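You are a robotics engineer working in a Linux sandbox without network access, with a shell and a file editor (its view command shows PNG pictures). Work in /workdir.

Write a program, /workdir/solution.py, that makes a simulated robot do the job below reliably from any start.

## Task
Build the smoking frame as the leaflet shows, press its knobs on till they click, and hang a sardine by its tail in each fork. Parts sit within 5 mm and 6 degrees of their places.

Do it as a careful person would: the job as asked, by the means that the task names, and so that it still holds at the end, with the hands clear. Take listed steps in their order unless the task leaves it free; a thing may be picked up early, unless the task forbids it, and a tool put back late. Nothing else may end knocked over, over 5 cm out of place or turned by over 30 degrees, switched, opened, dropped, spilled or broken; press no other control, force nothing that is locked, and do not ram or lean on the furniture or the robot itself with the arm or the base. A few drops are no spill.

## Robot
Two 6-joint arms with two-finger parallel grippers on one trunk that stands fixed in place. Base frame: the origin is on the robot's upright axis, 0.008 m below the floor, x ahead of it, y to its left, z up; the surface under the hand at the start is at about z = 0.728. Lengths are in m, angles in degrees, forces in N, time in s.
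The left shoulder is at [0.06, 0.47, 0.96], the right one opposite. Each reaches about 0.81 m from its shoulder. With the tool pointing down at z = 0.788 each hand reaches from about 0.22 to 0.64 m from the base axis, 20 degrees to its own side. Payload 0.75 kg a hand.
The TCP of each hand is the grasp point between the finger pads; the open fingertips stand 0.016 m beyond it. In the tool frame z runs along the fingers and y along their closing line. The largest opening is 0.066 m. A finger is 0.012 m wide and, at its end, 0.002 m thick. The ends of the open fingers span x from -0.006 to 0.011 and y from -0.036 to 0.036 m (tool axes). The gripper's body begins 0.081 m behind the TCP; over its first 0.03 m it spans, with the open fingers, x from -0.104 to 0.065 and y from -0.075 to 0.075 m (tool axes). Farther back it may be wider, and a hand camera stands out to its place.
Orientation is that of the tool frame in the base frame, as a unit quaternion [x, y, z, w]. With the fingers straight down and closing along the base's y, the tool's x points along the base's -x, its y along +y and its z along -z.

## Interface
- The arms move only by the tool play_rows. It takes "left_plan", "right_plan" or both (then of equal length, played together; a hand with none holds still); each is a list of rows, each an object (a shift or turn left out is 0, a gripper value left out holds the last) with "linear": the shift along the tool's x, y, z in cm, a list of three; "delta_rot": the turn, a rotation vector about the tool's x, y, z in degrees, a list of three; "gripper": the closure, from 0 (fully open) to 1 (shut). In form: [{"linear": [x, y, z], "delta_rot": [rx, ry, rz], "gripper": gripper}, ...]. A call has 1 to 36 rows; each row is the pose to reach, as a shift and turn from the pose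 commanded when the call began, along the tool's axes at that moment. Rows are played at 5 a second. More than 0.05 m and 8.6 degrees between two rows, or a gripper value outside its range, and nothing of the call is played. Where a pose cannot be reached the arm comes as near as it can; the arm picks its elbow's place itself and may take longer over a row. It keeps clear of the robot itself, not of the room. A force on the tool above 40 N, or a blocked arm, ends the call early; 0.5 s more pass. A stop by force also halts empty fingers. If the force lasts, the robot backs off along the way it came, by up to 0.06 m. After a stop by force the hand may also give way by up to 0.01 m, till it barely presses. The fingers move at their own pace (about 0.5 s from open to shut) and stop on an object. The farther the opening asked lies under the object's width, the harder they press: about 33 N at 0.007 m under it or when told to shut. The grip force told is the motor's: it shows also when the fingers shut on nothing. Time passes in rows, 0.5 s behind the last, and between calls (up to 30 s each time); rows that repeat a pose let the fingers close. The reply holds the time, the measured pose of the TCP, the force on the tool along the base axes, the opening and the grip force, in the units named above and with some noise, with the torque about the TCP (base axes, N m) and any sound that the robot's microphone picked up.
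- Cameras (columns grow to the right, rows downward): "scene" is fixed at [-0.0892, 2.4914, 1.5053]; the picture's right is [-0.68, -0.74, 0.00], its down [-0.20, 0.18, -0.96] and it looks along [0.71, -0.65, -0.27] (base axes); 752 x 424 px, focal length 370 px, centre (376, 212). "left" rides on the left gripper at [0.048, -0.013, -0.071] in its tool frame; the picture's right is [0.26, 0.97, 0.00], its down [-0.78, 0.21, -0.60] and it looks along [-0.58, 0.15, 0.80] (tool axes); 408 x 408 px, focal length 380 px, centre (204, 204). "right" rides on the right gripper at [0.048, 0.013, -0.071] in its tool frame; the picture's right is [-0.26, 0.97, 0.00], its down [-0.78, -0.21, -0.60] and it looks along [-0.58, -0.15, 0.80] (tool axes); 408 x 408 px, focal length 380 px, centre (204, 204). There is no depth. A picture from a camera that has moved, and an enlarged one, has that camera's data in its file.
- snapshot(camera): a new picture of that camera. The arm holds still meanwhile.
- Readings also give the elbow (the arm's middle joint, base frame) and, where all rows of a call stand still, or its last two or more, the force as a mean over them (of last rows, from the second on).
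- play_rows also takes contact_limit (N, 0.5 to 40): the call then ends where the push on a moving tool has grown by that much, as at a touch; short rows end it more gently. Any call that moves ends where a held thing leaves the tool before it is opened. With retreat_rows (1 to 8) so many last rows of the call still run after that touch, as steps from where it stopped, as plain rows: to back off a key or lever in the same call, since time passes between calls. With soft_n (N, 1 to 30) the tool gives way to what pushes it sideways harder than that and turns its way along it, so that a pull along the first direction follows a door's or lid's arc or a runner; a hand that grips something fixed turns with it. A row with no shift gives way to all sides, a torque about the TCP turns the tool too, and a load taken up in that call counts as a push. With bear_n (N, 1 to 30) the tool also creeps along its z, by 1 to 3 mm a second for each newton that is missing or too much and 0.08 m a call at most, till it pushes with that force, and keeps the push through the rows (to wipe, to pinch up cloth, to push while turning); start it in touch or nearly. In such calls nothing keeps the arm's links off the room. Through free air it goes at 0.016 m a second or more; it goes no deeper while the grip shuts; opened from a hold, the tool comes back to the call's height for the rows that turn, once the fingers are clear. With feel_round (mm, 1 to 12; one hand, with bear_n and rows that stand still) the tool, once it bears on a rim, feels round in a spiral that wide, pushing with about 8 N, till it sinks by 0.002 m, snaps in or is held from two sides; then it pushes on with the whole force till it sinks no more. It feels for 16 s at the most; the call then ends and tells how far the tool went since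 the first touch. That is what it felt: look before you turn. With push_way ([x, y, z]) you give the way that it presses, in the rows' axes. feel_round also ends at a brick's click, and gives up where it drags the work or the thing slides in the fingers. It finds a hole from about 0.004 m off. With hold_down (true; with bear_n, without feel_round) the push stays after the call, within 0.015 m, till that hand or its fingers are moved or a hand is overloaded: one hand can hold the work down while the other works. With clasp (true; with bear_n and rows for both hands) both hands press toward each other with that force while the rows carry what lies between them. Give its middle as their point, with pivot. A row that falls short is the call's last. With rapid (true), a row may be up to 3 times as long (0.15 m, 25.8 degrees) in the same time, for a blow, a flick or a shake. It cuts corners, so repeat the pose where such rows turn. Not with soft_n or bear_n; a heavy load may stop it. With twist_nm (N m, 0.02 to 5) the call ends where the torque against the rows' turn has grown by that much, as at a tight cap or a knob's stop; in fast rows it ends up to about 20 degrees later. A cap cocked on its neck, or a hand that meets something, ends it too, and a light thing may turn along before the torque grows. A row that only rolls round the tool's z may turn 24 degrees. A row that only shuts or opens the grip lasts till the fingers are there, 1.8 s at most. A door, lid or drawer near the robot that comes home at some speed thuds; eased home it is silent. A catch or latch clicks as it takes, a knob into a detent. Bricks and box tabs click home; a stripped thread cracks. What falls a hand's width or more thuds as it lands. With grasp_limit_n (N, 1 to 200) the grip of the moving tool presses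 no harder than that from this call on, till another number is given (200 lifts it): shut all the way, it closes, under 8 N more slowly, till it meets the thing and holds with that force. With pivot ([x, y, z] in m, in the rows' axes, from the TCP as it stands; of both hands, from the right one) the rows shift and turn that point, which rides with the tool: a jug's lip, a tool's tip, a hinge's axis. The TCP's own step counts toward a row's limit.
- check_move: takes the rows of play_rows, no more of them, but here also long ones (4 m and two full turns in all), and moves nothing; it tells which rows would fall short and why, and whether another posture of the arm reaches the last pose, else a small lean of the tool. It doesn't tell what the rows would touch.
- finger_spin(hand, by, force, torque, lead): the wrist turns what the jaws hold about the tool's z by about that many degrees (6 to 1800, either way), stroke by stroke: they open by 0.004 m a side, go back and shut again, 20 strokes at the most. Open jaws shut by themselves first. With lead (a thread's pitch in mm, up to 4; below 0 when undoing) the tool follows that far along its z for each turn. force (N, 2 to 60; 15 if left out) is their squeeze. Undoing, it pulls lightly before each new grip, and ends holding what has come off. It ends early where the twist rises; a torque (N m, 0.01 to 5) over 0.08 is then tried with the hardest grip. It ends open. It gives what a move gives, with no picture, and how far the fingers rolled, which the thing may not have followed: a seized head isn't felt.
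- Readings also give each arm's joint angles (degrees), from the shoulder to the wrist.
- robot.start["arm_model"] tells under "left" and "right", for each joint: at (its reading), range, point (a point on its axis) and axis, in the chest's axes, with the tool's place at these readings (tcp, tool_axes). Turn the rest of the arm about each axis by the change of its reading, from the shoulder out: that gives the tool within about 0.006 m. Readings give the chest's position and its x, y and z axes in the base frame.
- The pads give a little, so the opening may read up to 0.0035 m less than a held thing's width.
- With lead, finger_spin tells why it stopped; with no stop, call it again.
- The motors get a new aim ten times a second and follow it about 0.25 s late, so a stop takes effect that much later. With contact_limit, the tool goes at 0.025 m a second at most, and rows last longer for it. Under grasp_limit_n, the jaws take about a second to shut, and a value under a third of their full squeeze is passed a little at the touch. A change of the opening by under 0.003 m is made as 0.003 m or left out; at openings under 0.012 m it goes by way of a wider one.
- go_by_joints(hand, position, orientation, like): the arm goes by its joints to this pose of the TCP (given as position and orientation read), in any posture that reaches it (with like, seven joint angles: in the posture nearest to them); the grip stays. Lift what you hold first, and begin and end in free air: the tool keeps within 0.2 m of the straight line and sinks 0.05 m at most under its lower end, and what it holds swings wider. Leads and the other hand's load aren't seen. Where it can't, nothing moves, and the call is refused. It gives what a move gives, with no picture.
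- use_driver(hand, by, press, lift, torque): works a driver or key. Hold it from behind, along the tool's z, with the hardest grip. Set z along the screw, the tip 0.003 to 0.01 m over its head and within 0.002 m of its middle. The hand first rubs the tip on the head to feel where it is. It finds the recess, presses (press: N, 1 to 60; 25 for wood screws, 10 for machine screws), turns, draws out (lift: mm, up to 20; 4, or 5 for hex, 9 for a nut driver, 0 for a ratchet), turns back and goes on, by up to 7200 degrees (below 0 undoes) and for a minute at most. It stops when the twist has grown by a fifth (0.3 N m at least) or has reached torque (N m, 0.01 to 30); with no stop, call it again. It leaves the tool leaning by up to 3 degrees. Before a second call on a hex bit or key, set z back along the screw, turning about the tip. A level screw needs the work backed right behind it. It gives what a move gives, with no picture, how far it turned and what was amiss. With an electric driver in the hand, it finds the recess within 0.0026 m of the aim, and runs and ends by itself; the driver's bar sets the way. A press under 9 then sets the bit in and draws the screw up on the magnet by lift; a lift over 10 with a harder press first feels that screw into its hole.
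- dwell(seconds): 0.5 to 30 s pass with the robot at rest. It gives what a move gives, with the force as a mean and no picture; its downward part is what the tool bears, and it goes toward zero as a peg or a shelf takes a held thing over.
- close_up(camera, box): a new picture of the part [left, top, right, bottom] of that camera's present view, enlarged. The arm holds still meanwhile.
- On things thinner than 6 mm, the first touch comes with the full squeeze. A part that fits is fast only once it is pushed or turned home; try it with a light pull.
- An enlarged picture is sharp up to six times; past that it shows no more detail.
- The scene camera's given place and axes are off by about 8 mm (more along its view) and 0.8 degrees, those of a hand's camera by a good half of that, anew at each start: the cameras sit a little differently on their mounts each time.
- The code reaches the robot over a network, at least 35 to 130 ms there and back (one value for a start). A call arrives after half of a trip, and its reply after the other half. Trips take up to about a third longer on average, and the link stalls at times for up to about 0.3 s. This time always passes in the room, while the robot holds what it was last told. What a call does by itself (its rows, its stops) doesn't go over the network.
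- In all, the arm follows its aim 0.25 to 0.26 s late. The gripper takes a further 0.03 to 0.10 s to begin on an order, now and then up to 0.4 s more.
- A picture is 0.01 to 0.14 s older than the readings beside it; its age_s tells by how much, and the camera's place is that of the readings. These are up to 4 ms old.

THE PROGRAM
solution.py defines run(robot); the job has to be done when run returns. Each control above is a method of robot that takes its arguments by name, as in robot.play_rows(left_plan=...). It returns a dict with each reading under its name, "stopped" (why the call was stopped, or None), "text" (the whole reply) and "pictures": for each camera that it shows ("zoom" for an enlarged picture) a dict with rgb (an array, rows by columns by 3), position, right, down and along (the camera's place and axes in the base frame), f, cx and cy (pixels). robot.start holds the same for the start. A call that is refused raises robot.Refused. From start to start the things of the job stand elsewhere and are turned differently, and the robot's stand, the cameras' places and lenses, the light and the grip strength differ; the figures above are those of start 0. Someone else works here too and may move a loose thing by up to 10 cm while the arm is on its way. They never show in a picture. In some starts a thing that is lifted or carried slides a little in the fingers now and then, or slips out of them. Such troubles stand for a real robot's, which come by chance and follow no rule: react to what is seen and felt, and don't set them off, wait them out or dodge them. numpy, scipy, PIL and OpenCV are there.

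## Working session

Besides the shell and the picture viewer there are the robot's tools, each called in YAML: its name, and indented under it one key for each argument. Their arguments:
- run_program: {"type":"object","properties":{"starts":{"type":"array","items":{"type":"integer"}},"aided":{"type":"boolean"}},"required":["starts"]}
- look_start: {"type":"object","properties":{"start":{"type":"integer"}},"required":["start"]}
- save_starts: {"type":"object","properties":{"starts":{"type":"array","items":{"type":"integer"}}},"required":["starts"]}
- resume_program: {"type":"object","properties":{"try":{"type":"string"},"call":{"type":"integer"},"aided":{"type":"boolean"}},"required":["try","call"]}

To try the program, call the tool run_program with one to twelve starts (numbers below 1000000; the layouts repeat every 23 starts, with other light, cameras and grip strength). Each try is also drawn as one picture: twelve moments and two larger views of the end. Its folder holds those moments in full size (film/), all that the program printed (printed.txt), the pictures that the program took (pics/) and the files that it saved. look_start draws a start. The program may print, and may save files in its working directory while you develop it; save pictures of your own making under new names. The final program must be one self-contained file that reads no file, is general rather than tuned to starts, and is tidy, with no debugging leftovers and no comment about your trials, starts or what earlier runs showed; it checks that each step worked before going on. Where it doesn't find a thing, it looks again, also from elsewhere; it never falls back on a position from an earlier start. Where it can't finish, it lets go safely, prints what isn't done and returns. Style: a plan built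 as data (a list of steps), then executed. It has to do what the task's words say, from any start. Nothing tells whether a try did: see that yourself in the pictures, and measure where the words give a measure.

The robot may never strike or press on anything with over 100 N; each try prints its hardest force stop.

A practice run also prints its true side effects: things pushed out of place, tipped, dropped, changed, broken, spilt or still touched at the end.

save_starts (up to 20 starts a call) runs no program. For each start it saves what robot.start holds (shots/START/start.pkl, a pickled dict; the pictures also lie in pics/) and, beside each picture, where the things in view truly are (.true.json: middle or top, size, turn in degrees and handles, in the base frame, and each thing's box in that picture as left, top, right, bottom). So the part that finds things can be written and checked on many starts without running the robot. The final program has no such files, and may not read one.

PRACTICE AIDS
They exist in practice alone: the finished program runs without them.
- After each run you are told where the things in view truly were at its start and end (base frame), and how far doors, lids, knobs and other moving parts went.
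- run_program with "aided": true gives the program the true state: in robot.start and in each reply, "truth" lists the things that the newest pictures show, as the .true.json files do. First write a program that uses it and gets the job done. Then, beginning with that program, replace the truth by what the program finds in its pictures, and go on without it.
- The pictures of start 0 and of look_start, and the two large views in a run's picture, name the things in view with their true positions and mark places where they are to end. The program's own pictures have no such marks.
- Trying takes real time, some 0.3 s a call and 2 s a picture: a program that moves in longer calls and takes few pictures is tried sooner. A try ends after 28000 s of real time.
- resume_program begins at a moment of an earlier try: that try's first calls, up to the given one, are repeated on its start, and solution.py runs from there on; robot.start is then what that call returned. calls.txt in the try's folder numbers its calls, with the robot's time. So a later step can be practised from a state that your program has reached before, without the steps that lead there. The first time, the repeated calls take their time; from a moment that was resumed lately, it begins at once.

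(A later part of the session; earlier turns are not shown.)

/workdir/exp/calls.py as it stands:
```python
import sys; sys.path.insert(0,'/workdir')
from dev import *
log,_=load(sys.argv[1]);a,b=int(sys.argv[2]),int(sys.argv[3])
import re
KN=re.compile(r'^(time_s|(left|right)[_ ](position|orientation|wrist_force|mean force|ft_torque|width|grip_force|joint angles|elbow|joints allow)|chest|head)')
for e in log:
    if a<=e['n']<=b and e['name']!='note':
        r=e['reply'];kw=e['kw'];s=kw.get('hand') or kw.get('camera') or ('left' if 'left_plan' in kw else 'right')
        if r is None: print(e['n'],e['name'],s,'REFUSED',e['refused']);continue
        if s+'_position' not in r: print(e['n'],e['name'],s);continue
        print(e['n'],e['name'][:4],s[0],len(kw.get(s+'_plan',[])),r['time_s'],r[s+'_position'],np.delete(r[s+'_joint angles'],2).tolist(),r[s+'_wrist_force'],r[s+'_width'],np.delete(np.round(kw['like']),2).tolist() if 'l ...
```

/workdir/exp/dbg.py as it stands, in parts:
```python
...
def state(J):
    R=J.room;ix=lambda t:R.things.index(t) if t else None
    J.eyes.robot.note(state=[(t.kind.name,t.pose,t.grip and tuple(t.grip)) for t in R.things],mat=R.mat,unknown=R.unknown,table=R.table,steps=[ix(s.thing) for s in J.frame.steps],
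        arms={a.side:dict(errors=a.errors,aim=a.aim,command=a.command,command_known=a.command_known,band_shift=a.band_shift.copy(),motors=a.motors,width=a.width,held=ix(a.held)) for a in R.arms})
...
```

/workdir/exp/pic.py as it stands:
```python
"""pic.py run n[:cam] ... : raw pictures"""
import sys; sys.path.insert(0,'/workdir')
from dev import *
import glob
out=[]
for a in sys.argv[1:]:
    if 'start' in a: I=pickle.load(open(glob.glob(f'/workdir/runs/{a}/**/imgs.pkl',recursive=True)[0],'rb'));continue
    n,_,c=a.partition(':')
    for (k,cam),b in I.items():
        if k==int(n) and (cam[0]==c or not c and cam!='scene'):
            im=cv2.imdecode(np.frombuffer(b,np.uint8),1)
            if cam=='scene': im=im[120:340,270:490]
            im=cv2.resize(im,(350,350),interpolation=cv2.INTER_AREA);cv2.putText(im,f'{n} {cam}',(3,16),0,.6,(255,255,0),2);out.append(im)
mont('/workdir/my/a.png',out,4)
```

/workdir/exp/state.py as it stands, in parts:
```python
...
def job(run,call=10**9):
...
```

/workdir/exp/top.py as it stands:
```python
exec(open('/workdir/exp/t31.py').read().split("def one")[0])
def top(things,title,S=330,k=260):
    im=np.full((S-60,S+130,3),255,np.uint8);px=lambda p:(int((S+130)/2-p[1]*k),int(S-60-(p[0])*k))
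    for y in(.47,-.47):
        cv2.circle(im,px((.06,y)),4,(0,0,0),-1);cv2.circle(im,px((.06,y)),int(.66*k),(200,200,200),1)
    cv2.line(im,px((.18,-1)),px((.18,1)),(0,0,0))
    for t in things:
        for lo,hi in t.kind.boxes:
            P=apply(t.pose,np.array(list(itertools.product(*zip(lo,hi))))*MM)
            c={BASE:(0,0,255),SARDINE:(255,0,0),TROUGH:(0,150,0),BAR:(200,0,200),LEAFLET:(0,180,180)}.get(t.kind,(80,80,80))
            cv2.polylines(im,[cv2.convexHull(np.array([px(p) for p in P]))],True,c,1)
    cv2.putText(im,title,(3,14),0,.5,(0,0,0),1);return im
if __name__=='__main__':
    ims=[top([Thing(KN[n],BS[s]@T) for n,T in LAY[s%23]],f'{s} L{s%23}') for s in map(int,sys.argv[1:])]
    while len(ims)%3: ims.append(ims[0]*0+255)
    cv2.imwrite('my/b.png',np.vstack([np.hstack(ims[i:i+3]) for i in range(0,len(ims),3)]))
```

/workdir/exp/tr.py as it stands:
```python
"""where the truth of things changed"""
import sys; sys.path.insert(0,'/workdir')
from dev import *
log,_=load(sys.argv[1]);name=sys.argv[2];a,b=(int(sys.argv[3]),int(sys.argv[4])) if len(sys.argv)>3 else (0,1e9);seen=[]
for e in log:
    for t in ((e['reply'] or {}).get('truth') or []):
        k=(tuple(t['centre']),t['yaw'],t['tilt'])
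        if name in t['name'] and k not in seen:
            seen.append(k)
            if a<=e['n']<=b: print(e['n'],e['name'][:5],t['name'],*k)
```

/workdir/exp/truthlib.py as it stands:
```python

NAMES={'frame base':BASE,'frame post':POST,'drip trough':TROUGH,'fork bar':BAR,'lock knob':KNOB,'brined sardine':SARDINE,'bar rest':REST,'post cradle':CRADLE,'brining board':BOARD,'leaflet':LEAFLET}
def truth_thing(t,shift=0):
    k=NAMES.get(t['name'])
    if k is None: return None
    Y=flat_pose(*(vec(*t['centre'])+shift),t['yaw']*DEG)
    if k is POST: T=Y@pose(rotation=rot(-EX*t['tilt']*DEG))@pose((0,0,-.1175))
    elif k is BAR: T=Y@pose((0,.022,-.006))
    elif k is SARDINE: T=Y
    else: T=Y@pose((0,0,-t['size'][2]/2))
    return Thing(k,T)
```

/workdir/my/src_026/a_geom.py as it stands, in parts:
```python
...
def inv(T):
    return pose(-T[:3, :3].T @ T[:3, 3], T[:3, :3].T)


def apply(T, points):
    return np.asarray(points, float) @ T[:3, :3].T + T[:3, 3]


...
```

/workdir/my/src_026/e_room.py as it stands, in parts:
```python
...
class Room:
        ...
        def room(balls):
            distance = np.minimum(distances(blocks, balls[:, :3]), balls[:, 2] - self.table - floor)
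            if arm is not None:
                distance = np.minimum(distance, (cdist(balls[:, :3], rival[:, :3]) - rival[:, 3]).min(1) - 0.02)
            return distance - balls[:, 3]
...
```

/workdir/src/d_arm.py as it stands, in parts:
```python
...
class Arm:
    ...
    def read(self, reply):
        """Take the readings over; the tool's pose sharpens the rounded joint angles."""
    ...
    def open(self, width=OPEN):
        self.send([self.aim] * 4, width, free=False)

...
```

run_program:
  starts: [15,16,10,3,17,0,11,2]
  aided: true

```text
start 15: the program ran to its end; ended at 1877 s after 793 calls; force stops 0; side effects: none; picture: runs/029_start15/film.png
truly, at the start (base frame, m): frame base middle [0.532, -0.014, 0.737], turned -83.0 degrees; frame post middle [0.285, 0.334, 0.736], turned 6.0 degrees; drip trough middle [0.412, 0.073, 0.731], turned -87.0 degrees; frame post middle [0.324, -0.399, 0.736], turned -171.0 degrees; drip trough middle [0.412, -0.129, 0.731], turned -95.0 degrees; fork bar middle [0.312, -0.02, 0.738], turned -87.0 degrees; brined sardine middle [0.404, 0.338, 0.738], turned 94.0 degrees; brined sardine middle [0.492, 0.339, 0.738], turned 88.0 degrees; brined sardine middle [0.603, 0.351, 0.73], turned 91.0 degrees; brined sardine middle [0.467, -0.359, 0.738], turned -84.0 degrees; brined sardine middle [0.533, -0.356, 0.738], turned -89.0 degrees; brined sardine middle [0.748, -0.313, 0.728], turned 116.0 degrees; lock knob middle [0.349, 0.241, 0.734], turned -95.0 degrees; lock knob middle [0.381, -0.273, 0.734], turned -119.0 degrees; brining board middle [0.533, -0.354, 0.724], turned -87.0 degrees; post cradle middle [0.321, -0.386, 0.728], turned -81.0 degrees
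truly, at the end (base frame, m): frame base middle [0.487, -0.009, 0.737], turned -96.0 degrees; frame post middle [0.538, 0.177, 0.844], turned 132.0 degrees; drip trough middle [0.486, 0.076, 0.739], turned -96.0 degrees; frame post middle [0.497, -0.201, 0.844], turned 8.0 degrees; drip trough middle [0.469, -0.093, 0.739], turned -96.0 degrees; fork bar middle [0.495, -0.01, 0.942], turned -96.0 degrees; brined sardine middle [0.515, 0.075, 0.873], turned -4.0 degrees; brined sardine middle [0.521, 0.133, 0.873], turned -3.0 degrees; brined sardine middle [0.638, 0.351, 0.729], turned 92.0 degrees; brined sardine middle [0.496, -0.097, 0.873], turned -15.0 degrees; brined sardine middle [0.49, -0.155, 0.873], turned -4.0 degrees; brined sardine middle [0.5, -0.04, 0.873], turned -12.0 degrees

start 16: the program ran to its end; ended at 1906 s after 831 calls; force stops 0; side effects: none; picture: runs/029_start16/film.png
truly, at the start (base frame, m): frame base middle [0.545, -0.012, 0.729], turned -85.0 degrees; frame post middle [0.279, 0.288, 0.728], turned 7.0 degrees; drip trough middle [0.407, 0.051, 0.723], turned -72.0 degrees; frame post middle [0.361, -0.431, 0.728], turned -179.0 degrees; drip trough middle [0.439, -0.141, 0.723], turned -79.0 degrees; fork bar middle [0.319, -0.043, 0.73], turned -84.0 degrees; brined sardine middle [0.434, 0.316, 0.73], turned 100.0 degrees; brined sardine middle [0.5, 0.325, 0.73], turned 95.0 degrees; brined sardine middle [0.578, 0.36, 0.73], turned 115.0 degrees; brined sardine middle [0.593, -0.381, 0.73], turned -78.0 degrees; brined sardine middle [0.658, -0.371, 0.73], turned -83.0 degrees; brined sardine middle [0.772, -0.397, 0.727], turned 79.0 degrees; lock knob middle [0.362, 0.234, 0.726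], turned 68.0 degrees; lock knob middle [0.408, -0.295, 0.726], turned -102.0 degrees; bar rest middle [0.339, -0.041, 0.718], turned -84.0 degrees; post cradle middle [0.36, -0.418, 0.72], turned -89.0 degrees
truly, at the end (base frame, m): frame base middle [0.5, -0.01, 0.729], turned -99.0 degrees; drip trough middle [0.503, 0.076, 0.731], turned -99.0 degrees; frame post middle [0.502, -0.203, 0.836], turned 8.0 degrees; drip trough middle [0.479, -0.092, 0.731], turned -99.0 degrees; fork bar middle [0.507, -0.011, 0.934], turned -99.0 degrees; brined sardine middle [0.54, 0.131, 0.865], turned -111.0 degrees; brined sardine middle [0.531, 0.073, 0.865], turned -170.0 degrees; brined sardine middle [0.509, -0.041, 0.865], turned 157.0 degrees; brined sardine middle [0.496, -0.156, 0.865], turned -177.0 degrees; brined sardine middle [0.5, -0.098, 0.865], turned -176.0 degrees; brined sardine middle [0.784, -0.398, 0.72], turned 98.0 degrees; lock knob middle [0.558, 0.173, 0.953], turned 129.0 degrees; lock knob middle [0.5, -0.202, 0.953], turned -157.0 degrees

start 10: the program ran to its end; ended at 2426 s after 1103 calls; force stops 0; side effects: none; picture: runs/029_start10/film.png
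truly, at the start (base frame, m): frame base middle [0.614, -0.213, 0.746], turned -87.0 degrees; frame post middle [0.356, 0.129, 0.745], turned 6.0 degrees; drip trough middle [0.492, -0.13, 0.74], turned -93.0 degrees; frame post middle [0.38, -0.582, 0.745], turned -179.0 degrees; drip trough middle [0.494, -0.345, 0.74], turned 78.0 degrees; fork bar middle [0.391, -0.212, 0.747], turned -89.0 degrees; brined sardine middle [0.551, 0.134, 0.747], turned 91.0 degrees; brined sardine middle [0.617, 0.132, 0.747], turned 86.0 degrees; brined sardine middle [0.683, 0.13, 0.747], turned 89.0 degrees; brined sardine middle [0.612, -0.598, 0.747], turned -71.0 degrees; brined sardine middle [0.675, -0.579, 0.747], turned -76.0 degrees; brined sardine middle [0.79, -0.508, 0.741], turned -144.0 degrees; lock knob middle [0.48, 0.043, 0.743], turned -37.0 degrees; lock knob middle [0.49, -0.49, 0.743], turned -107.0 degrees; post cradle middle [0.356, 0.117, 0.737], turned -84.0 degrees; bar rest middle [0.412, -0.212, 0.735], turned -89.0 degrees
truly, at the end (base frame, m): frame base middle [0.492, -0.221, 0.746], turned -91.0 degrees; drip trough middle [0.485, -0.134, 0.748], turned -91.0 degrees; frame post middle [0.52, -0.412, 0.853], turned -7.0 degrees; drip trough middle [0.482, -0.306, 0.748], turned 89.0 degrees; fork bar middle [0.499, -0.222, 0.951], turned -91.0 degrees; brined sardine middle [0.512, -0.077, 0.882], turned 81.0 degrees; brined sardine middle [0.506, -0.309, 0.882], turned 36.0 degrees; brined sardine middle [0.504, -0.251, 0.882], turned -93.0 degrees; brined sardine middle [0.511, -0.135, 0.882], turned 131.0 degrees; brined sardine middle [0.51, -0.193, 0.882], turned -20.0 degrees; brined sardine middle [0.504, -0.367, 0.882], turned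 9.0 degrees; lock knob middle [0.524, -0.032, 0.97], turned -4.0 degrees; lock knob middle [0.518, -0.412, 0.97], turned -114.0 degrees

start 3: the program ran to its end; ended at 1939 s after 924 calls; force stops 0; side effects: none; picture: runs/029_start3/film.png
truly, at the start (base frame, m): frame base middle [0.572, -0.054, 0.741], turned -92.0 degrees; frame post middle [0.363, 0.309, 0.74], turned -8.0 degrees; drip trough middle [0.456, 0.053, 0.734], turned -88.0 degrees; frame post middle [0.316, -0.387, 0.74], turned -171.0 degrees; drip trough middle [0.437, -0.167, 0.734], turned 78.0 degrees; fork bar middle [0.346, -0.051, 0.742], turned -93.0 degrees; brined sardine middle [0.514, 0.316, 0.741], turned 79.0 degrees; brined sardine middle [0.578, 0.301, 0.741], turned 74.0 degrees; brined sardine middle [0.642, 0.285, 0.741], turned 77.0 degrees; brined sardine middle [0.463, -0.401, 0.741], turned -92.0 degrees; brined sardine middle [0.601, -0.433, 0.741], turned 104.0 degrees; brined sardine middle [0.742, -0.388, 0.731], turned -75.0 degrees; lock knob middle [0.415, 0.223, 0.738], turned -92.0 degrees; lock knob middle [0.393, -0.318, 0.738], turned 147.0 degrees; bar rest middle [0.367, -0.052, 0.729], turned -93.0 degrees; post cradle middle [0.36, 0.297, 0.731], turned -98.0 degrees
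truly, at the end (base frame, m): frame base middle [0.572, -0.054, 0.741], turned -92.0 degrees; frame post middle [0.608, 0.135, 0.848], turned 158.0 degrees; drip trough middle [0.564, 0.031, 0.742], turned -92.0 degrees; frame post middle [0.597, -0.245, 0.848], turned 18.0 degrees; drip trough middle [0.559, -0.14, 0.742], turned 88.0 degrees; fork bar middle [0.578, -0.054, 0.945], turned -92.0 degrees; brined sardine middle [0.59, 0.032, 0.876], turned -2.0 degrees; brined sardine middle [0.592, 0.091, 0.876], turned -5.0 degrees; brined sardine middle [0.581, -0.083, 0.877], turned -4.0 degrees; brined sardine middle [0.583, -0.199, 0.876], turned -6.0 degrees; brined sardine middle [0.579, -0.141, 0.877], turned -31.0 degrees; brined sardine middle [0.583, -0.025, 0.877], turned -33.0 degrees; lock knob middle [0.606, 0.135, 0.964], turned -47.0 degrees; lock knob middle [0.595, -0.245, 0.964], turned -143.0 degrees

start 17: the program ran to its end; ended at 2088 s after 936 calls; force stops 0; side effects: none; picture: runs/029_start17/film.png
truly, at the start (base frame, m): frame base middle [0.563, 0.274, 0.746], turned -79.0 degrees; frame post middle [0.3, 0.641, 0.745], turned -5.0 degrees; drip trough middle [0.419, 0.403, 0.739], turned -87.0 degrees; frame post middle [0.33, -0.081, 0.745], turned 174.0 degrees; drip trough middle [0.422, 0.181, 0.739], turned -93.0 degrees; fork bar middle [0.325, 0.278, 0.747], turned -89.0 degrees; brined sardine middle [0.44, 0.724, 0.738], turned 91.0 degrees; brined sardine middle [0.644, 0.69, 0.747], turned -89.0 degrees; brined sardine middle [0.497, -0.077, 0.747], turned -88.0 degrees; brined sardine middle [0.562, -0.078, 0.747], turned -93.0 degrees; brined sardine middle [0.704, -0.127, 0.741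], turned -27.0 degrees; lock knob middle [0.426, 0.594, 0.743], turned -71.0 degrees; lock knob middle [0.422, 0.004, 0.743], turned 179.0 degrees; post cradle middle [0.33, -0.069, 0.736], turned -96.0 degrees; bar rest middle [0.345, 0.278, 0.734], turned -89.0 degrees; post cradle middle [0.298, 0.629, 0.736], turned -95.0 degrees
truly, at the end (base frame, m): frame base middle [0.563, 0.274, 0.746], turned -79.0 degrees; frame post middle [0.557, 0.466, 0.853], turned -169.0 degrees; drip trough middle [0.536, 0.356, 0.747], turned -79.0 degrees; frame post middle [0.629, 0.093, 0.853], turned -71.0 degrees; drip trough middle [0.568, 0.188, 0.747], turned -79.0 degrees; fork bar middle [0.569, 0.275, 0.951], turned -79.0 degrees; brined sardine middle [0.563, 0.362, 0.882], turned 17.0 degrees; brined sardine middle [0.552, 0.419, 0.882], turned 7.0 degrees; brined sardine middle [0.595, 0.191, 0.882], turned -37.0 degrees; brined sardine middle [0.585, 0.248, 0.882], turned 29.0 degrees; brined sardine middle [0.574, 0.306, 0.882], turned -3.0 degrees; brined sardine middle [0.604, 0.134, 0.882], turned 49.0 degrees; lock knob middle [0.628, 0.092, 0.97], turned -131.0 degrees; lock knob middle [0.555, 0.466, 0.97], turned -120.0 degrees

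start 0: the program ran to its end; ended at 2068 s after 915 calls; force stops 0; side effects: none; picture: runs/029_start0/film.png
truly, at the start (base frame, m): frame base middle [0.599, 0.221, 0.746], turned -98.0 degrees; frame post middle [0.359, 0.571, 0.746], turned -10.0 degrees; drip trough middle [0.484, 0.319, 0.74], turned -93.0 degrees; frame post middle [0.328, -0.104, 0.746], turned 177.0 degrees; drip trough middle [0.425, 0.102, 0.74], turned -86.0 degrees; fork bar middle [0.338, 0.234, 0.748], turned -93.0 degrees; brined sardine middle [0.48, 0.675, 0.747], turned 76.0 degrees; brined sardine middle [0.567, 0.595, 0.747], turned 88.0 degrees; brined sardine middle [0.633, 0.596, 0.747], turned 91.0 degrees; brined sardine middle [0.511, -0.182, 0.747], turned -72.0 degrees; brined sardine middle [0.575, -0.166, 0.747], turned -77.0 degrees; brined sardine middle [0.708, -0.14, 0.741], turned -165.0 degrees; lock knob middle [0.49, 0.434, 0.743], turned 166.0 degrees; lock knob middle [0.398, -0.019, 0.743], turned -99.0 degrees; post cradle middle [0.356, 0.559, 0.737], turned -100.0 degrees; bar rest middle [0.358, 0.233, 0.735], turned -93.0 degrees
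truly, at the end (base frame, m): frame base middle [0.599, 0.221, 0.746], turned -98.0 degrees; frame post middle [0.656, 0.405, 0.853], turned -169.0 degrees; drip trough middle [0.576, 0.139, 0.748], turned 82.0 degrees; frame post middle [0.603, 0.029, 0.853], turned 52.0 degrees; drip trough middle [0.599, 0.307, 0.748], turned -98.0 degrees; fork bar middle [0.606, 0.22, 0.951], turned -98.0 degrees; brined sardine middle [0.637, 0.362, 0.882], turned 124.0 degrees; brined sardine middle [0.629, 0.305, 0.882], turned 149.0 degrees; brined sardine middle [0.621, 0.247, 0.882], turned 148.0 degrees; brined sardine middle [0.605, 0.133, 0.882], turned -173.0 degrees; brined sardine middle [0.61, 0.19, 0.883], turned 154.0 degrees; brined sardine middle [0.593, 0.075, 0.882], turned 142.0 degrees; lock knob middle [0.654, 0.405, 0.97], turned -16.0 degrees

start 11: the program ran to its end; ended at 632 s after 279 calls; force stops 0; side effects: none; picture: runs/029_start11/film.png
truly, at the start (base frame, m): frame base middle [0.458, 0.032, 0.736], turned -89.0 degrees; drip trough middle [0.336, 0.095, 0.729], turned -87.0 degrees; drip trough middle [0.624, -0.043, 0.729], turned 84.0 degrees; brined sardine middle [0.344, 0.402, 0.736], turned 84.0 degrees; brined sardine middle [0.409, 0.392, 0.736], turned 79.0 degrees; brined sardine middle [0.474, 0.433, 0.736], turned 78.0 degrees; brined sardine middle [0.46, -0.381, 0.736], turned -67.0 degrees; brined sardine middle [0.522, -0.358, 0.736], turned -72.0 degrees; brined sardine middle [0.644, -0.297, 0.73], turned -133.0 degrees; lock knob middle [0.297, 0.206, 0.733], turned 90.0 degrees; lock knob middle [0.356, -0.078, 0.733], turned -128.0 degrees; brining board middle [0.409, 0.39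, 0.722], turned -99.0 degrees; leaflet middle [0.691, 0.351, 0.85], turned -98.0 degrees; brining board middle [0.521, -0.357, 0.722], turned -70.0 degrees
truly, at the end (base frame, m): frame base middle [0.458, 0.032, 0.736], turned -89.0 degrees; frame post middle [0.487, 0.222, 0.843], turned 80.0 degrees; drip trough middle [0.448, 0.116, 0.737], turned -89.0 degrees; frame post middle [0.493, -0.157, 0.843], turned 62.0 degrees; drip trough middle [0.624, -0.043, 0.729], turned 84.0 degrees; fork bar middle [0.235, 0.011, 0.737], turned -89.0 degrees; brined sardine middle [0.344, 0.402, 0.736], turned 84.0 degrees; brined sardine middle [0.409, 0.392, 0.736], turned 79.0 degrees; brined sardine middle [0.474, 0.433, 0.736], turned 78.0 degrees; brined sardine middle [0.46, -0.381, 0.736], turned -67.0 degrees; brined sardine middle [0.522, -0.358, 0.736], turned -72.0 degrees; brined sardine middle [0.644, -0.297, 0.73], turned -133.0 degrees; lock knob middle [0.297, 0.206, 0.733], turned 90.0 degrees; lock knob middle [0.356, -0.078, 0.733], turned -128.0 degrees

start 2: the program ran to its end; ended at 2539 s after 1070 calls; force stops 0; side effects: none; picture: runs/029_start2/film.png
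truly, at the start (base frame, m): frame base middle [0.553, 0.124, 0.743], turned 97.0 degrees; frame post middle [0.315, 0.501, 0.742], turned -11.0 degrees; drip trough middle [0.418, 0.23, 0.736], turned -88.0 degrees; frame post middle [0.318, -0.201, 0.742], turned 175.0 degrees; drip trough middle [0.421, 0.048, 0.736], turned -93.0 degrees; fork bar middle [0.327, 0.139, 0.744], turned -91.0 degrees; brined sardine middle [0.472, 0.502, 0.743], turned 76.0 degrees; brined sardine middle [0.54, 0.485, 0.743], turned 85.0 degrees; brined sardine middle [0.606, 0.482, 0.743], turned 88.0 degrees; brined sardine middle [0.481, -0.295, 0.743], turned -98.0 degrees; brined sardine middle [0.569, -0.287, 0.743], turned 98.0 degrees; brined sardine middle [0.666, -0.267, 0.738], turned 96.0 degrees; lock knob middle [0.385, 0.398, 0.74], turned -82.0 degrees; lock knob middle [0.383, -0.1, 0.74], turned -102.0 degrees; post cradle middle [0.312, 0.489, 0.733], turned -101.0 degrees; brining board middle [0.54, 0.484, 0.729], turned -93.0 degrees
truly, at the end (base frame, m): frame base middle [0.553, 0.124, 0.743], turned 97.0 degrees; frame post middle [0.499, 0.309, 0.85], turned 166.0 degrees; drip trough middle [0.551, 0.212, 0.744], turned -83.0 degrees; frame post middle [0.546, -0.068, 0.85], turned 27.0 degrees; drip trough middle [0.572, 0.039, 0.744], turned -83.0 degrees; fork bar middle [0.545, 0.123, 0.948], turned 97.0 degrees; brined sardine middle [0.535, 0.151, 0.879], turned -166.0 degrees; brined sardine middle [0.539, 0.093, 0.879], turned 179.0 degrees; brined sardine middle [0.606, 0.482, 0.743], turned 88.0 degrees; brined sardine middle [0.525, 0.208, 0.879], turned -177.0 degrees; brined sardine middle [0.553, -0.022, 0.879], turned -174.0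 degrees; brined sardine middle [0.554, -0.204, 0.752], turned 55.0 degrees; lock knob middle [0.5, 0.309, 0.966], turned -86.0 degrees; lock knob middle [0.547, -0.068, 0.966], turned -65.0 degrees
```

```bash
cd /workdir && cat exp/o.sh; cat > exp/s.sh <<'E'
#!/bin/bash
# short story of runs: only troubles, slides, relays
for r in "$@"; do echo "== $r"; grep -E "^ *(slide|slid |sweep|END|Giving|Traceback|A knob|.*Error)|^the .*: |put .* None" /workdir/runs/$r/out.txt | sed 's/np.float64//g; s/ mm along the frame//; s/  */ /g' | uniq -c | sed 's/^ *1 //' | cut -c1-130; done
E
chmod +x exp/s.sh; exp/s.sh 029_start{15,16,10,3,17,0,11,2}
```

```text
#!/bin/bash
# brief view of a run's output: o.sh run [from-pattern]
D=/workdir/runs/$1; [ -d $D ] || D=$(ls -d $D*); for d in $D; do echo "== $(basename $d)"; sed -n "/${2:-.}/,\$p" $d/out.txt | grep -vE "^    (settle|[a-z ]+ [01]\.[0-9]+ [01]\.)" | grep -vE "${3:-^$}" | sed 's/np.float64//; s/ mm along the frame//g; s/array//; s/  */ /g' | cut -c1-170; done
== 029_start15
 sweep 19 126
 slide right post 18.8 [-7. 0. 57.] [-60. 0.] [ 24. 43. 106. -20. -30. 12.] call 282
 slid [ 0.4902 -0.0121 0.7168] -98.4766820950824
 sweep 6 323
 slide left sardine 3.3 [50. 9. 13.] [ 34.5087 -20.637 ] [-2. 44. 89. 45. 38. 78.] call 616
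 slid [0.6031 0.3502 0.7289] 91.21782431055675
 sweep 4 645
 slide left sardine 3.5 [52. 9. 12.] [ 44.9562 -18.7725] [-6. 46. 91. 67. 39. 59.] call 645
 slid [0.6121 0.3476 0.7288] 94.71819463783339
 sweep 5 671
 slide left sardine 5.4 [49. 11. 15.] [ 33.3028 -28.1161] [ 0. 43. 92. 49. 29. 76.] call 671
 slid [0.6211 0.3473 0.7286] 93.6223643062305
 sweep 5 695
 slide right sardine 11.1 [39. 8. 13.] [-44.3229 8.2419] [ 21. 61. 58. 135. -28. -111.] call 695
 slid [ 0.661 -0.3442 0.7275] 114.89099381452795
 sweep 4 734
 put -29 right None call 740
     14 the sardine at -29: no hand can bring it
Giving up: the sardine at -29 keeps failing
END 793 cpu 265
== 029_start16
 sweep 19 109
 sweep 19 154
 slide right post 21.6 [-7. 0. 57.] [-60. 0.] [ 25. 45. 106. -13. -31. 7.] call 342
 slid [ 0.4989 -0.0148 0.7072] -101.35885714543873
 sweep 6 387
 slide right sardine 2.5 [50. -4. 8.] [30.694 1.5133] [-4. 59. 59. 35. 58. 87.] call 728
 slid [ 0.6067 -0.3429 0.7273] -83.7557306018319
 sweep 5 762
 slide right sardine 7.6 [-63. 11. 10.] [-57.2849 -19.9922] [ -5. 61. 61. -126. -27. 91.] call 801
the sardine at -29: it lies elsewhere
 slide right sardine 10.0 [-58. 12. 10.] [-60.4436 -17.4681] [ -5. 62. 59. -126. -26. 91.] call 807
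 slid [ 0.7608 -0.4067 0.7244] 86.86967620682896
 sweep 4 830
     12 the sardine at -29: no hand can bring it
Giving up: the sardine at -29 keeps failing
END 831 cpu 254
== 029_start10
 sweep 19 129
the fork bar at +0: stopped in row 11 (right hand): the held thing left the tool; the commanded pose is now the measured one
 sweep 6 338
 slide right post 40.9 [-7. 0. 57.] [-60. 0.] [ 4. 43. 104. -14. -27. 9.] call 338
 slid [ 0.5536 -0.2049 0.7243] -107.51021775906787
 sweep 6 383
 slide right post 20.6 [-3. -6. 57.] [-60. 0.] [ 45. 62. 58. 96. -25. -81.] call 383
 slid [ 0.497 -0.2239 0.7257] -88.76667122594493
 sweep 6 424
the fork bar at +0: stopped in row 7 (right hand): the held thing left the tool; the commanded pose is now the measured one
 sweep 6 450
 slide right sardine 3.8 [-70. -2. 11.] [0. 7.549] [-5. 59. 50. 3. 65. 70.] call 693
 slid [ 0.6226 -0.581 0.744 ] -76.32843714904516
 sweep 5 730
 slide left sardine 3.6 [57. 1. 9.] [29.8748 -4.9879] [17. 61. 52. 34. 58. 86.] call 771
 slid [0.5633 0.1767 0.7452] 86.16878141718368
 sweep 5 809
 put 87 left None call 815
 slide left sardine 4.9 [44. 5. 10.] [-41.2636 -0.8122] [ 19. 60. 58. 42. 30. -60.] call 859
 slid [0.6136 0.1889 0.7458] 89.84446943091139
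 sweep 5 899
 put 145 left None call 905
 slide right sardine 5.6 [51. -4. 12.] [-52.3819 0.8639] [ -11. 60. 59. -131. -25. 121.] call 956
 slid [ 0.6667 -0.5527 0.7395] -142.79113562678648
 sweep 5 1001
END 1103 cpu 324
== 029_start3
 sweep 19 119
 slide left sardine 2.8 [50. 5. 11.] [29.2946 -4.7266] [ 3. 55. 66. 37. 50. 84.] call 666
 slid [0.6121 0.2956 0.7404] 78.6625736506602
 sweep 5 701
 put -29 left None call 707
 slide right sardine 12.2 [-57. -9. 14.] [ 30.7796 -13.3068] [ 14. 63. 48. -12. 39. -133.] call 764
 slid [ 0.6675 -0.4481 0.7308] -74.50663254101343
 sweep 4 805
 put -29 right None call 813
END 924 cpu 268
== 029_start17
 sweep 19 125
 put 145 right None call 558
 put 87 right None call 622
 slide left sardine 2.9 [49. -2. 12.] [-14.8953 -6.6969] [-11. 58. 52. -16. 61. 86.] call 671
 slid [0.5977 0.6665 0.7463] -88.7959948678689
 sweep 5 709
 slide right sardine 5.7 [-71. -6. 12.] [-50.9419 10.608 ] [ 39. 60. 57. -45. 32. 78.] call 801
 slid [ 0.6146 -0.1615 0.7418] -26.541320821952432
 sweep 5 845
 put 145 right None call 852
END 936 cpu 293
== 029_start0
 sweep 19 116
 put 87 right None call 636
 slide right sardine 2.3 [54. -1. 10.] [14.8988 6.5835] [21. 56. 59. 18. 58. 89.] call 683
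 slid [ 0.5308 -0.1461 0.7457] -76.29285980383315
 sweep 5 722
 put 145 right None call 729
 slide right sardine 4.8 [56. -2. 12.] [-41.4908 -8.0724] [ 33. 60. 56. -29. 32. 35.] call 774
 slid [ 0.5868 -0.1351 0.7393] -164.82371758093166
 sweep 4 818
 put 145 right None call 824
END 915 cpu 269
== 029_start11
 sweep 19 116
      6 the post at -190: out of reach
     14 the trough at +86: no hand can bring it
Giving up: the trough at +86 keeps failing
END 279 cpu 123
== 029_start2
 sweep 19 123
 put -87 right None call 500
      4 the sardine at +87: no free way for the left arm
      2 the sardine at -29: no free way for the left arm
 slide right sardine 7.4 [-61. 10. 11.] [-48.8815 -18.2785] [ 5. 59. 57. 35. 54. -66.] call 695
 slid [ 0.5065 -0.2122 0.7374] 96.60992842590677
 sweep 5 742
 sweep 10 778
 sweep 21 840
the sardine at +145: the sardine is nowhere to be seen
 sweep 5 858
 sweep 10 893
 sweep 21 951
the sardine at +145: the sardine is nowhere to be seen
 sweep 5 975
 sweep 10 1005
 sweep 21 1056
the sardine at +145: the sardine is nowhere to be seen
Giving up: the sardine at +145 keeps failing
END 1070 cpu 411
```

```bash
cd /workdir && exp/o.sh 029_start15 "call 616" " lag| anchor" | head -40; cat > exp/plan.py <<'E'
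exec(open('/workdir/exp/state.py').read())
exec('def top'+open('/workdir/exp/top.py').read().split('def top')[1].split("if __name__")[0])
ims=[]
for a in sys.argv[1:]:
    r,_,n=a.partition(':');J=job(r,int(n or 10**9));im=top(J.room.things,a,460,380)
    T,h=J.room.mat;P=apply(inv(T[0]),np.array([(1,1,0),(1,-1,0),(-1,-1,0),(-1,1,0)])*h[0])
    cv2.polylines(im,[np.array([(int(295-p[1]*380),int(400-p[0]*380)) for p in P])],True,(0,200,0),1);ims.append(im)
while len(ims)%2: ims.append(ims[0]*0+255)
cv2.imwrite('my/b.png',np.vstack([np.hstack(ims[i:i+2]) for i in range(0,len(ims),2)]))
E
python3 exp/plan.py 029_start15:616 029_start16:801 029_start11 029_start2:695
```

```text
== 029_start15
the sardine at -29 try 1 call 616
 slide left sardine 3.3 [50. 9. 13.] [ 34.5087 -20.637 ] [-2. 44. 89. 45. 38. 78.] call 616
 fit 623 sardine [ 1.1 -0.6 -0.6 -0. 0. 0.2] 0.79
 shut 18.2
 slid [0.6031 0.3502 0.7289] 91.21782431055675
the sardine at -29 try 2 call 636
 sweep 4 645
 slide left sardine 3.5 [52. 9. 12.] [ 44.9562 -18.7725] [-6. 46. 91. 67. 39. 59.] call 645
 fit 647 sardine [ 1.3 -0.1 -0.5 -0. 0. 0.3] 0.81
 shut 19.0
 slid [0.6121 0.3476 0.7288] 94.71819463783339
the sardine at -29 try 3 call 660
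 sweep 5 671
 slide left sardine 5.4 [49. 11. 15.] [ 33.3028 -28.1161] [ 0. 43. 92. 49. 29. 76.] call 671
 fit 673 sardine [ 0.6 0.1 -0.1 -0. -0. -0.1] 0.8
 shut 0.0
 slid [0.6211 0.3473 0.7286] 93.6223643062305
the sardine at -29 try 4 call 684
 sweep 5 695
 slide right sardine 11.1 [39. 8. 13.] [-44.3229 8.2419] [ 21. 61. 58. 135. -28. -111.] call 695
 fit 701 sardine [-1.3 -0.1 0.3 0. -0. -1.1] 0.7
 shut 9.1
 haul [1.3 0.2 9.2] [-0. -3.77 1.19 0.08 -0.07 -0.04] [ 8.1 3.5 -4. ] 0.0087
 haul [0.4 1.3 1.7] [ 0.03 -4.72 2.32 -0.2 0.11 0. ] [ 8.2 4.1 -4. ] 0.0087
 haul [0. 0.9 0.5] [ 0.11 -4.6 1.57 0.16 0.04 -0.03] [ 7.2 3.4 -4.4] 0.0087
 haul [-0.6 1.8 -0.3] [ 0.25 -4.6 1.59 0.38 0.06 -0.06] [ 8. 2.9 -4.3] 0.0087
 haul [-0.2 -0.7 -0.6] [ 0.21 -4.53 1.77 0.33 0.05 -0.03] [ 6.6 3.3 -4.7] 0.0084
 haul [ 0. -0.4 -0.2] [ 0.22 -4.37 1.67 0.21 0.01 -0.01] [ 4.5 1.2 -3.8] 0.0084
 haul [-0.2 0. -0.5] [ 0.28 -4.22 2.04 -0.28 0.01 0.05] [ 6.6 1.8 -4.5] 0.0084
 haul [ 0.4 -0.3 0.2] [ 0.21 -4.24 2.12 -0.49 0.04 0.06] [ 6. 2.3 -5.3] 0.0084
 haul [ 0. -0.1 0. ] [ 0.21 -4.21 2.01 -0.42 0.03 0.06] [ 6. 2.4 -4.4] 0.0084
 slid [ 0.661 -0.3442 0.7275] 114.89099381452795
the sardine at -29 try 5 call 723
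 sweep 4 734
 fit 736 sardine [ 1.2 -0.6 -0.1 -0. 0. -0.4] 0.66
 shut 32.7
 put -29 right None call 740
the sardine at -29 try 6 call 748
 fit 753 sardine [ 0.2 -0.1 0.3 0. 0. 0.6] 0.68
```

View /workdir/my/b.png

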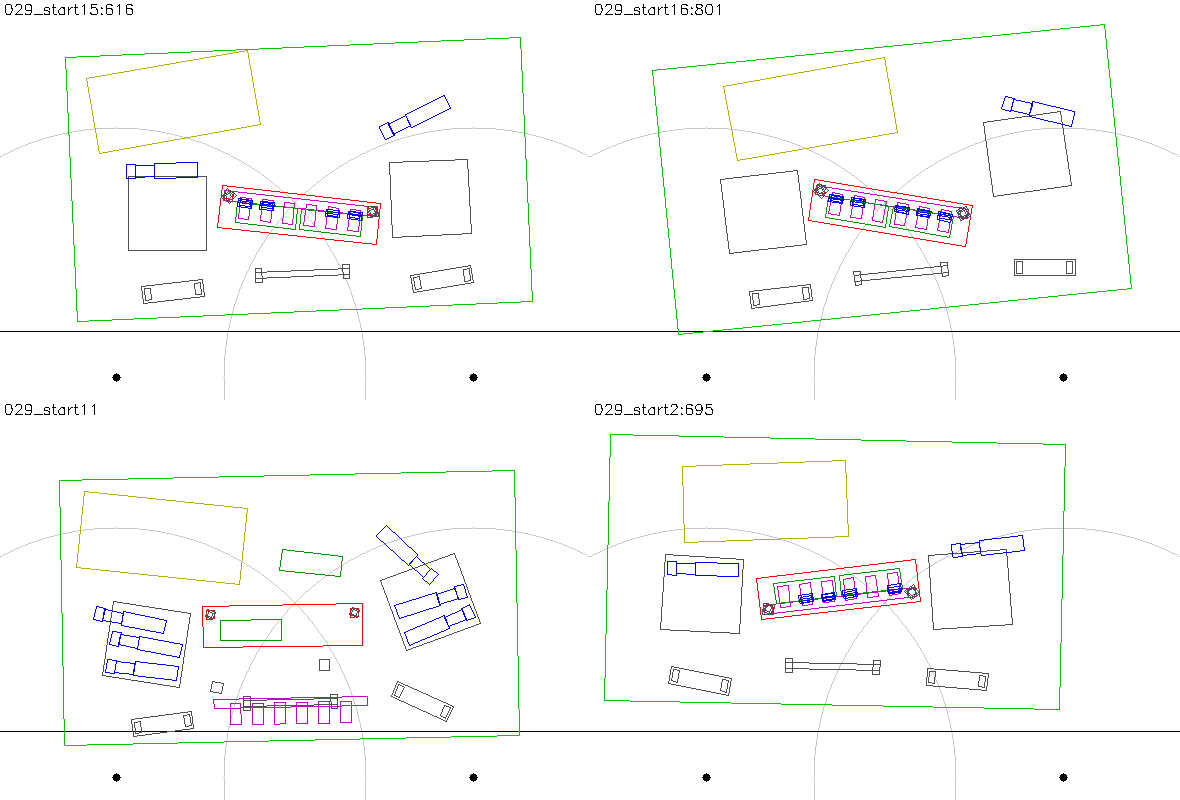

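```bash
cd /workdir && exp/o.sh 029_start16 "call 801" " lag| anchor" | head -12; python3 exp/calls.py 029_start16 807 819 | cut -c1-200; python3 exp/tr.py 029_start16 sardine 800 830 | grep "0\.7[5-9][0-9]*, -0" | head -5;  exp/o.sh 029_start2 "call 695" " lag| anchor" | head -22; grep -n "sardine 0\.\|inspected" runs/029_start2/out.txt | tail -22 | head -12; python3 exp/pic.py 029_start16 806 808
```

```text
== 029_start16
the sardine at -29 try 1 call 801
 slide right sardine 7.6 [-63. 11. 10.] [-57.2849 -19.9922] [ -5. 61. 61. -126. -27. 91.] call 801
 fit 807 sardine [ 8.7 -6.6 -1.5 -0. 0. 9.5] 0.7
the sardine at -29: it lies elsewhere
the sardine at -29 try 2 call 807
 slide right sardine 10.0 [-58. 12. 10.] [-60.4436 -17.4681] [ -5. 62. 59. -126. -26. 91.] call 807
 fit 809 sardine [ 1. 0.7 -0.6 -0. 0. 0.2] 0.63
 shut 0.0
 slid [ 0.7608 -0.4067 0.7244] 86.86967620682896
the sardine at -29 try 3 call 819
 sweep 4 830
807 snapshot right
808 play r 5 1849.8 [0.7021, -0.4563, 0.7831] [-6.2, 52.8, 71.7, -121.8, -29.2, 80.5] [-5.1, 0.6, 2.0] 0.0656  
809 snapshot right
810 play r 10 1852.8 [0.7302, -0.4432, 0.7545] [-4.4, 61.5, 59.5, -128.5, -29.8, 89.3] [-6.7, -0.1, 3.1] 0.0656  
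811 play r 3 1854.0 [0.7298, -0.4431, 0.7543] [-4.4, 61.5, 59.5, -128.7, -29.9, 89.4] [-2.6, -0.4, 0.3] 0.0656  
812 play r 9 1856.4 [0.7427, -0.4389, 0.7402] [-3.7, 66.0, 52.8, -132.3, -30.5, 93.9] [-7.7, -0.4, 2.2] 0.0656  
813 play r 5 1858.0 [0.7438, -0.4385, 0.7395] [-3.6, 66.3, 52.5, -132.0, -30.3, 93.3] [-2.8, 1.1, 2.8] 0.0598  
814 play r 5 1860.1 [0.7439, -0.438, 0.7394] [-3.6, 66.4, 52.4, -131.5, -30.3, 93.2] [-1.0, -0.3, 2.2] 0.0506  
815 play r 5 1861.7 [0.7433, -0.4381, 0.7366] [-3.6, 66.6, 52.5, -131.4, -30.1, 93.0] [-5.1, 1.5, 1.9] 0.0454  
816 play r 5 1863.9 [0.7435, -0.4382, 0.7361] [-3.6, 66.7, 52.3, -131.6, -30.2, 93.0] [-5.1, 0.5, 1.9] 0.0365  
817 play r 6 1867.5 [0.7446, -0.4394, 0.7362] [-3.7, 66.9, 51.9, -131.9, -30.2, 93.4] [-1.3, 0.2, 0.5] 0.0  
818 play r 4 1869.3 [0.7461, -0.4408, 0.7384] [-3.8, 66.9, 51.6, -132.2, -30.1, 94.0] [-5.7, 0.7, 4.7] 0.0653  
819 play r 12 1872.3 [0.7052, -0.4558, 0.7753] [-6.0, 54.2, 70.6, -121.4, -28.5, 80.3] [7.1, -0.3, -2.0] 0.0656  
== 029_start2
the sardine at +145 try 1 call 695
 slide right sardine 7.4 [-61. 10. 11.] [-48.8815 -18.2785] [ 5. 59. 57. 35. 54. -66.] call 695
 fit 701 sardine [ 2.3 1. 0.3 0. -0. 0.3] 0.76
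 shut 18.8
 haul [2. 0.5 9.1] [ 0.01 -3.57 0.85 0.06 -0. 0.01] [10.7 0.9 -3. ] 0.0186
 haul [-0.8 4.3 2.4] [ 0.51 -5.8 3.4 0.2 -0.22 -0.02] [ 9.3 0.5 -3.7] 0.0186
 haul [ 2.4 -3.6 -0.6] [ 0.07 -4.28 1.23 0.18 -0.13 -0.02] [ 6. 0.6 -2.7] 0.018
 haul [-0.8 0.1 0.1] [ 0.1 -4.29 0.91 -0. -0.02 0. ] [ 9.4 1. -3.9] 0.018
 haul [-0.9 1.8 0. ] [ 0.26 -4.96 2.44 0.34 -0.14 -0.03] [ 5.5 1.2 -3.2] 0.018
 haul [ 0.7 0.4 -0.1] [ 0.18 -4.48 2.21 0.74 -0.16 -0.09] [ 8.6 0.6 -4.6] 0.0177
 haul [ 0.4 0.4 -0.1] [ 0.3 -3.88 0.73 0.27 -0.05 -0.02] [ 7.4 0.5 -3.7] 0.0177
 haul [-0.7 -0.2 -0.1] [ 0.39 -4.1 0.65 -0.13 -0.01 0.04] [ 7.3 0.5 -4.4] 0.0174
 haul [-0.2 -1.1 -0.3] [ 0.25 -4.13 0.86 -0.14 0. 0.03] [ 6.9 1.5 -3.4] 0.0159
 haul [-0. 0.8 0.1] [ 0.38 -4.05 0.45 -0.31 0.03 0.07] [ 7. 0.7 -3.4] 0.0157
 haul [-0.8 -0.6 -0.9] [ 0.39 -4.51 1.87 -0.2 -0.12 0.04] [ 6.7 0.5 -3.5] 0.0154
 haul [ 0. -0.6 -0.6] [ 0.39 -4.47 2.13 -0.27 -0.19 0.03] [ 5.7 1. -3.4] 0.0154
 haul [ 0.6 -0.5 0.2] [ 0.19 -4.26 2.11 0.14 -0.16 -0.03] [ 6.2 0.7 -4.3] 0.0154
 haul [-0. 1.4 0. ] [ 0.3 -3.84 1.46 0.17 -0.08 -0.01] [ 6.1 0.2 -3.8] 0.0154
 haul [ 0.4 0.6 -0.5] [ 0.29 -3.08 0.58 0.16 -0. -0.01] [ 5.5 1.7 -4.1] 0.0154
 haul [-0.5 -0.8 -0.1] [ 0.16 -3.29 1.12 0.3 0.01 -0.03] [ 5.6 1.3 -3.3] 0.0154
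 haul [-0.8 1. 0.4] [ 0.3 -3.6 1.31 0.26 0.03 0. ] [ 4.9 1.2 -2.5] 0.0154
361:    sardine 0.44 0.0 [ 0.558  -0.1912  0.7438]
362:     inspected 0.35 [ 0.5601 -0.208   0.7448]
363:    sardine 0.42 0.87 [0.5558 0.0245 0.7408]
364:    sardine 0.41 0.0 [ 0.5527 -0.1929  0.7442]
365:     inspected 0.29 [ 0.5578 -0.2007  0.744 ]
367:     inspected 0.33 [ 0.5517 -0.2072  0.7442]
368:     inspected 0.36 [ 0.5604 -0.2104  0.7441]
372:    sardine 0.42 0.0 [ 0.5584 -0.2088  0.7437]
373:     inspected 0.33 [ 0.5589 -0.2034  0.7441]
374:    sardine 0.42 0.0 [ 0.56   -0.2042  0.7438]
375:     inspected 0.29 [ 0.5575 -0.2009  0.7445]
376:    sardine 0.41 0.0 [ 0.5582 -0.2091  0.7437]Traceback (most recent call last):
  File "/workdir/exp/pic.py", line 14, in <module>
    mont('/workdir/my/a.png',out,4)
    ~~~~^^^^^^^^^^^^^^^^^^^^^^^^^^^
  File "/workdir/mont.py", line 5, in mont
    h=max(i.shape[0] for i in ims); w=max(i.shape[1] for i in ims)
ValueError: max() iterable argument is empty
```

```bash
cd /workdir && cat exp/show.py | head -30; grep -n "snapshot\|close_up" runs/029_start2/calls.txt | awk -F'[: ]+' '$2>730 && $2<760' | cut -c1-60 | head -20; grep -n "snapshot\|close_up" runs/029_start16/calls.txt | tail -7 | cut -c1-60
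```

```text
"""show.py run n[:kind] ... : overlays of the recorded fits at these calls"""
exec(open('/workdir/exp/refit.py').read().split("if __name__")[0])
out=[];cache={}
for arg in sys.argv[1:]:
    if not arg.isdigit() or len(arg)==3 and arg[0]=='0': run=arg;R=list(records(run));continue
    ims=None
    for n,r,make in R:
        if n==int(arg):
            ps,sc=make();k=KN[r['fit']];F=Fit(shape_of(r),ps,r['guess'],r['frame'],r['sigma'],sc)
            print(run,n,k.name,round(F.score,2),np.round(F.scores,2),(F.x[:6]/np.repeat((MM,DEG),3)).round(1),[len(s.at) for s in F.sightings])
            S=350
            if ims is None: ims=[cv2.resize(np.ascontiguousarray(p.rgb[...,::-1]),(S,S),interpolation=cv2.INTER_AREA) for p in ps]
            for s,im in zip(F.sightings,ims):
                s.measure(F.x,4)
                for a,g in zip(s.at,s.support(F.x,1.5)):
                    u,v=np.round((a+.5)*S/s.picture.size[0]-.5).astype(int);im[v:v+1+(g<=.4),u:u+1+(g<=.4)]=(0,255,255) if g>0.4 else (0,0,255)
    cv2.putText(ims[0],arg,(3,16),0,.6,(255,255,0),2);out+=ims
mont('/workdir/my/a.png',out,4)
734:734 1700.3 s snapshot
736:736 1702.4 s snapshot
738:738 1705.6 s snapshot
740:740 1708.9 s snapshot
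742:742 1713.2 s snapshot
744:744 1727.7 s close_up
749:749 1734.5 s close_up
750:750 1736.0 s close_up
755:755 1743.0 s close_up
759:759 1759.5 s snapshot
801:801 1829.1 s close_up
807:807 1847.0 s snapshot
809:809 1849.9 s snapshot
824:824 1881.2 s snapshot
826:826 1884.3 s snapshot
828:828 1886.6 s snapshot
830:830 1889.4 s snapshot
```

```bash
cd /workdir && cat exp/pic.py; python3 exp/pic.py 029_start2 744 749 750 755; cp my/a.png my/c.png; python3 exp/show.py 029_start16 807 809 029_start15 623 673 && python3 -c "
import cv2,numpy as np
a,c=cv2.imread('my/a.png'),cv2.imread('my/c.png');c=cv2.resize(c,(a.shape[1],c.shape[0]*a.shape[1]//c.shape[1]));cv2.imwrite('my/a.png',np.vstack([a,c]))"
```

```text
"""pic.py run n[:cam] ... : raw pictures"""
import sys; sys.path.insert(0,'/workdir')
from dev import *
import glob
out=[]
for a in sys.argv[1:]:
    if 'start' in a: I=pickle.load(open(glob.glob(f'/workdir/runs/{a}/**/imgs.pkl',recursive=True)[0],'rb'));continue
    n,_,c=a.partition(':')
    for (k,cam),b in I.items():
        if k==int(n) and (cam[0]==c or not c and cam!='scene'):
            im=cv2.imdecode(np.frombuffer(b,np.uint8),1)
            if cam=='scene': im=im[120:340,270:490]
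            im=cv2.resize(im,(350,350),interpolation=cv2.INTER_AREA);cv2.putText(im,f'{n} {cam}',(3,16),0,.6,(255,255,0),2);out.append(im)
mont('/workdir/my/a.png',out,4)
029_start16 807 sardine 0.55 [0.57] [ 0.8 -2.   0.  -0.   0.   3.7] [157]
029_start16 809 sardine 0.63 [0.7] [ 1.   0.4 -0.6 -0.   0.  -0.1] [176]
029_start15 623 sardine 0.78 [0.8] [ 1.1 -0.6 -0.7 -0.   0.   0.1] [191]
029_start15 673 sardine 0.8 [0.82] [ 0.6  0.2 -0.1 -0.  -0.  -0.1] [187]
```

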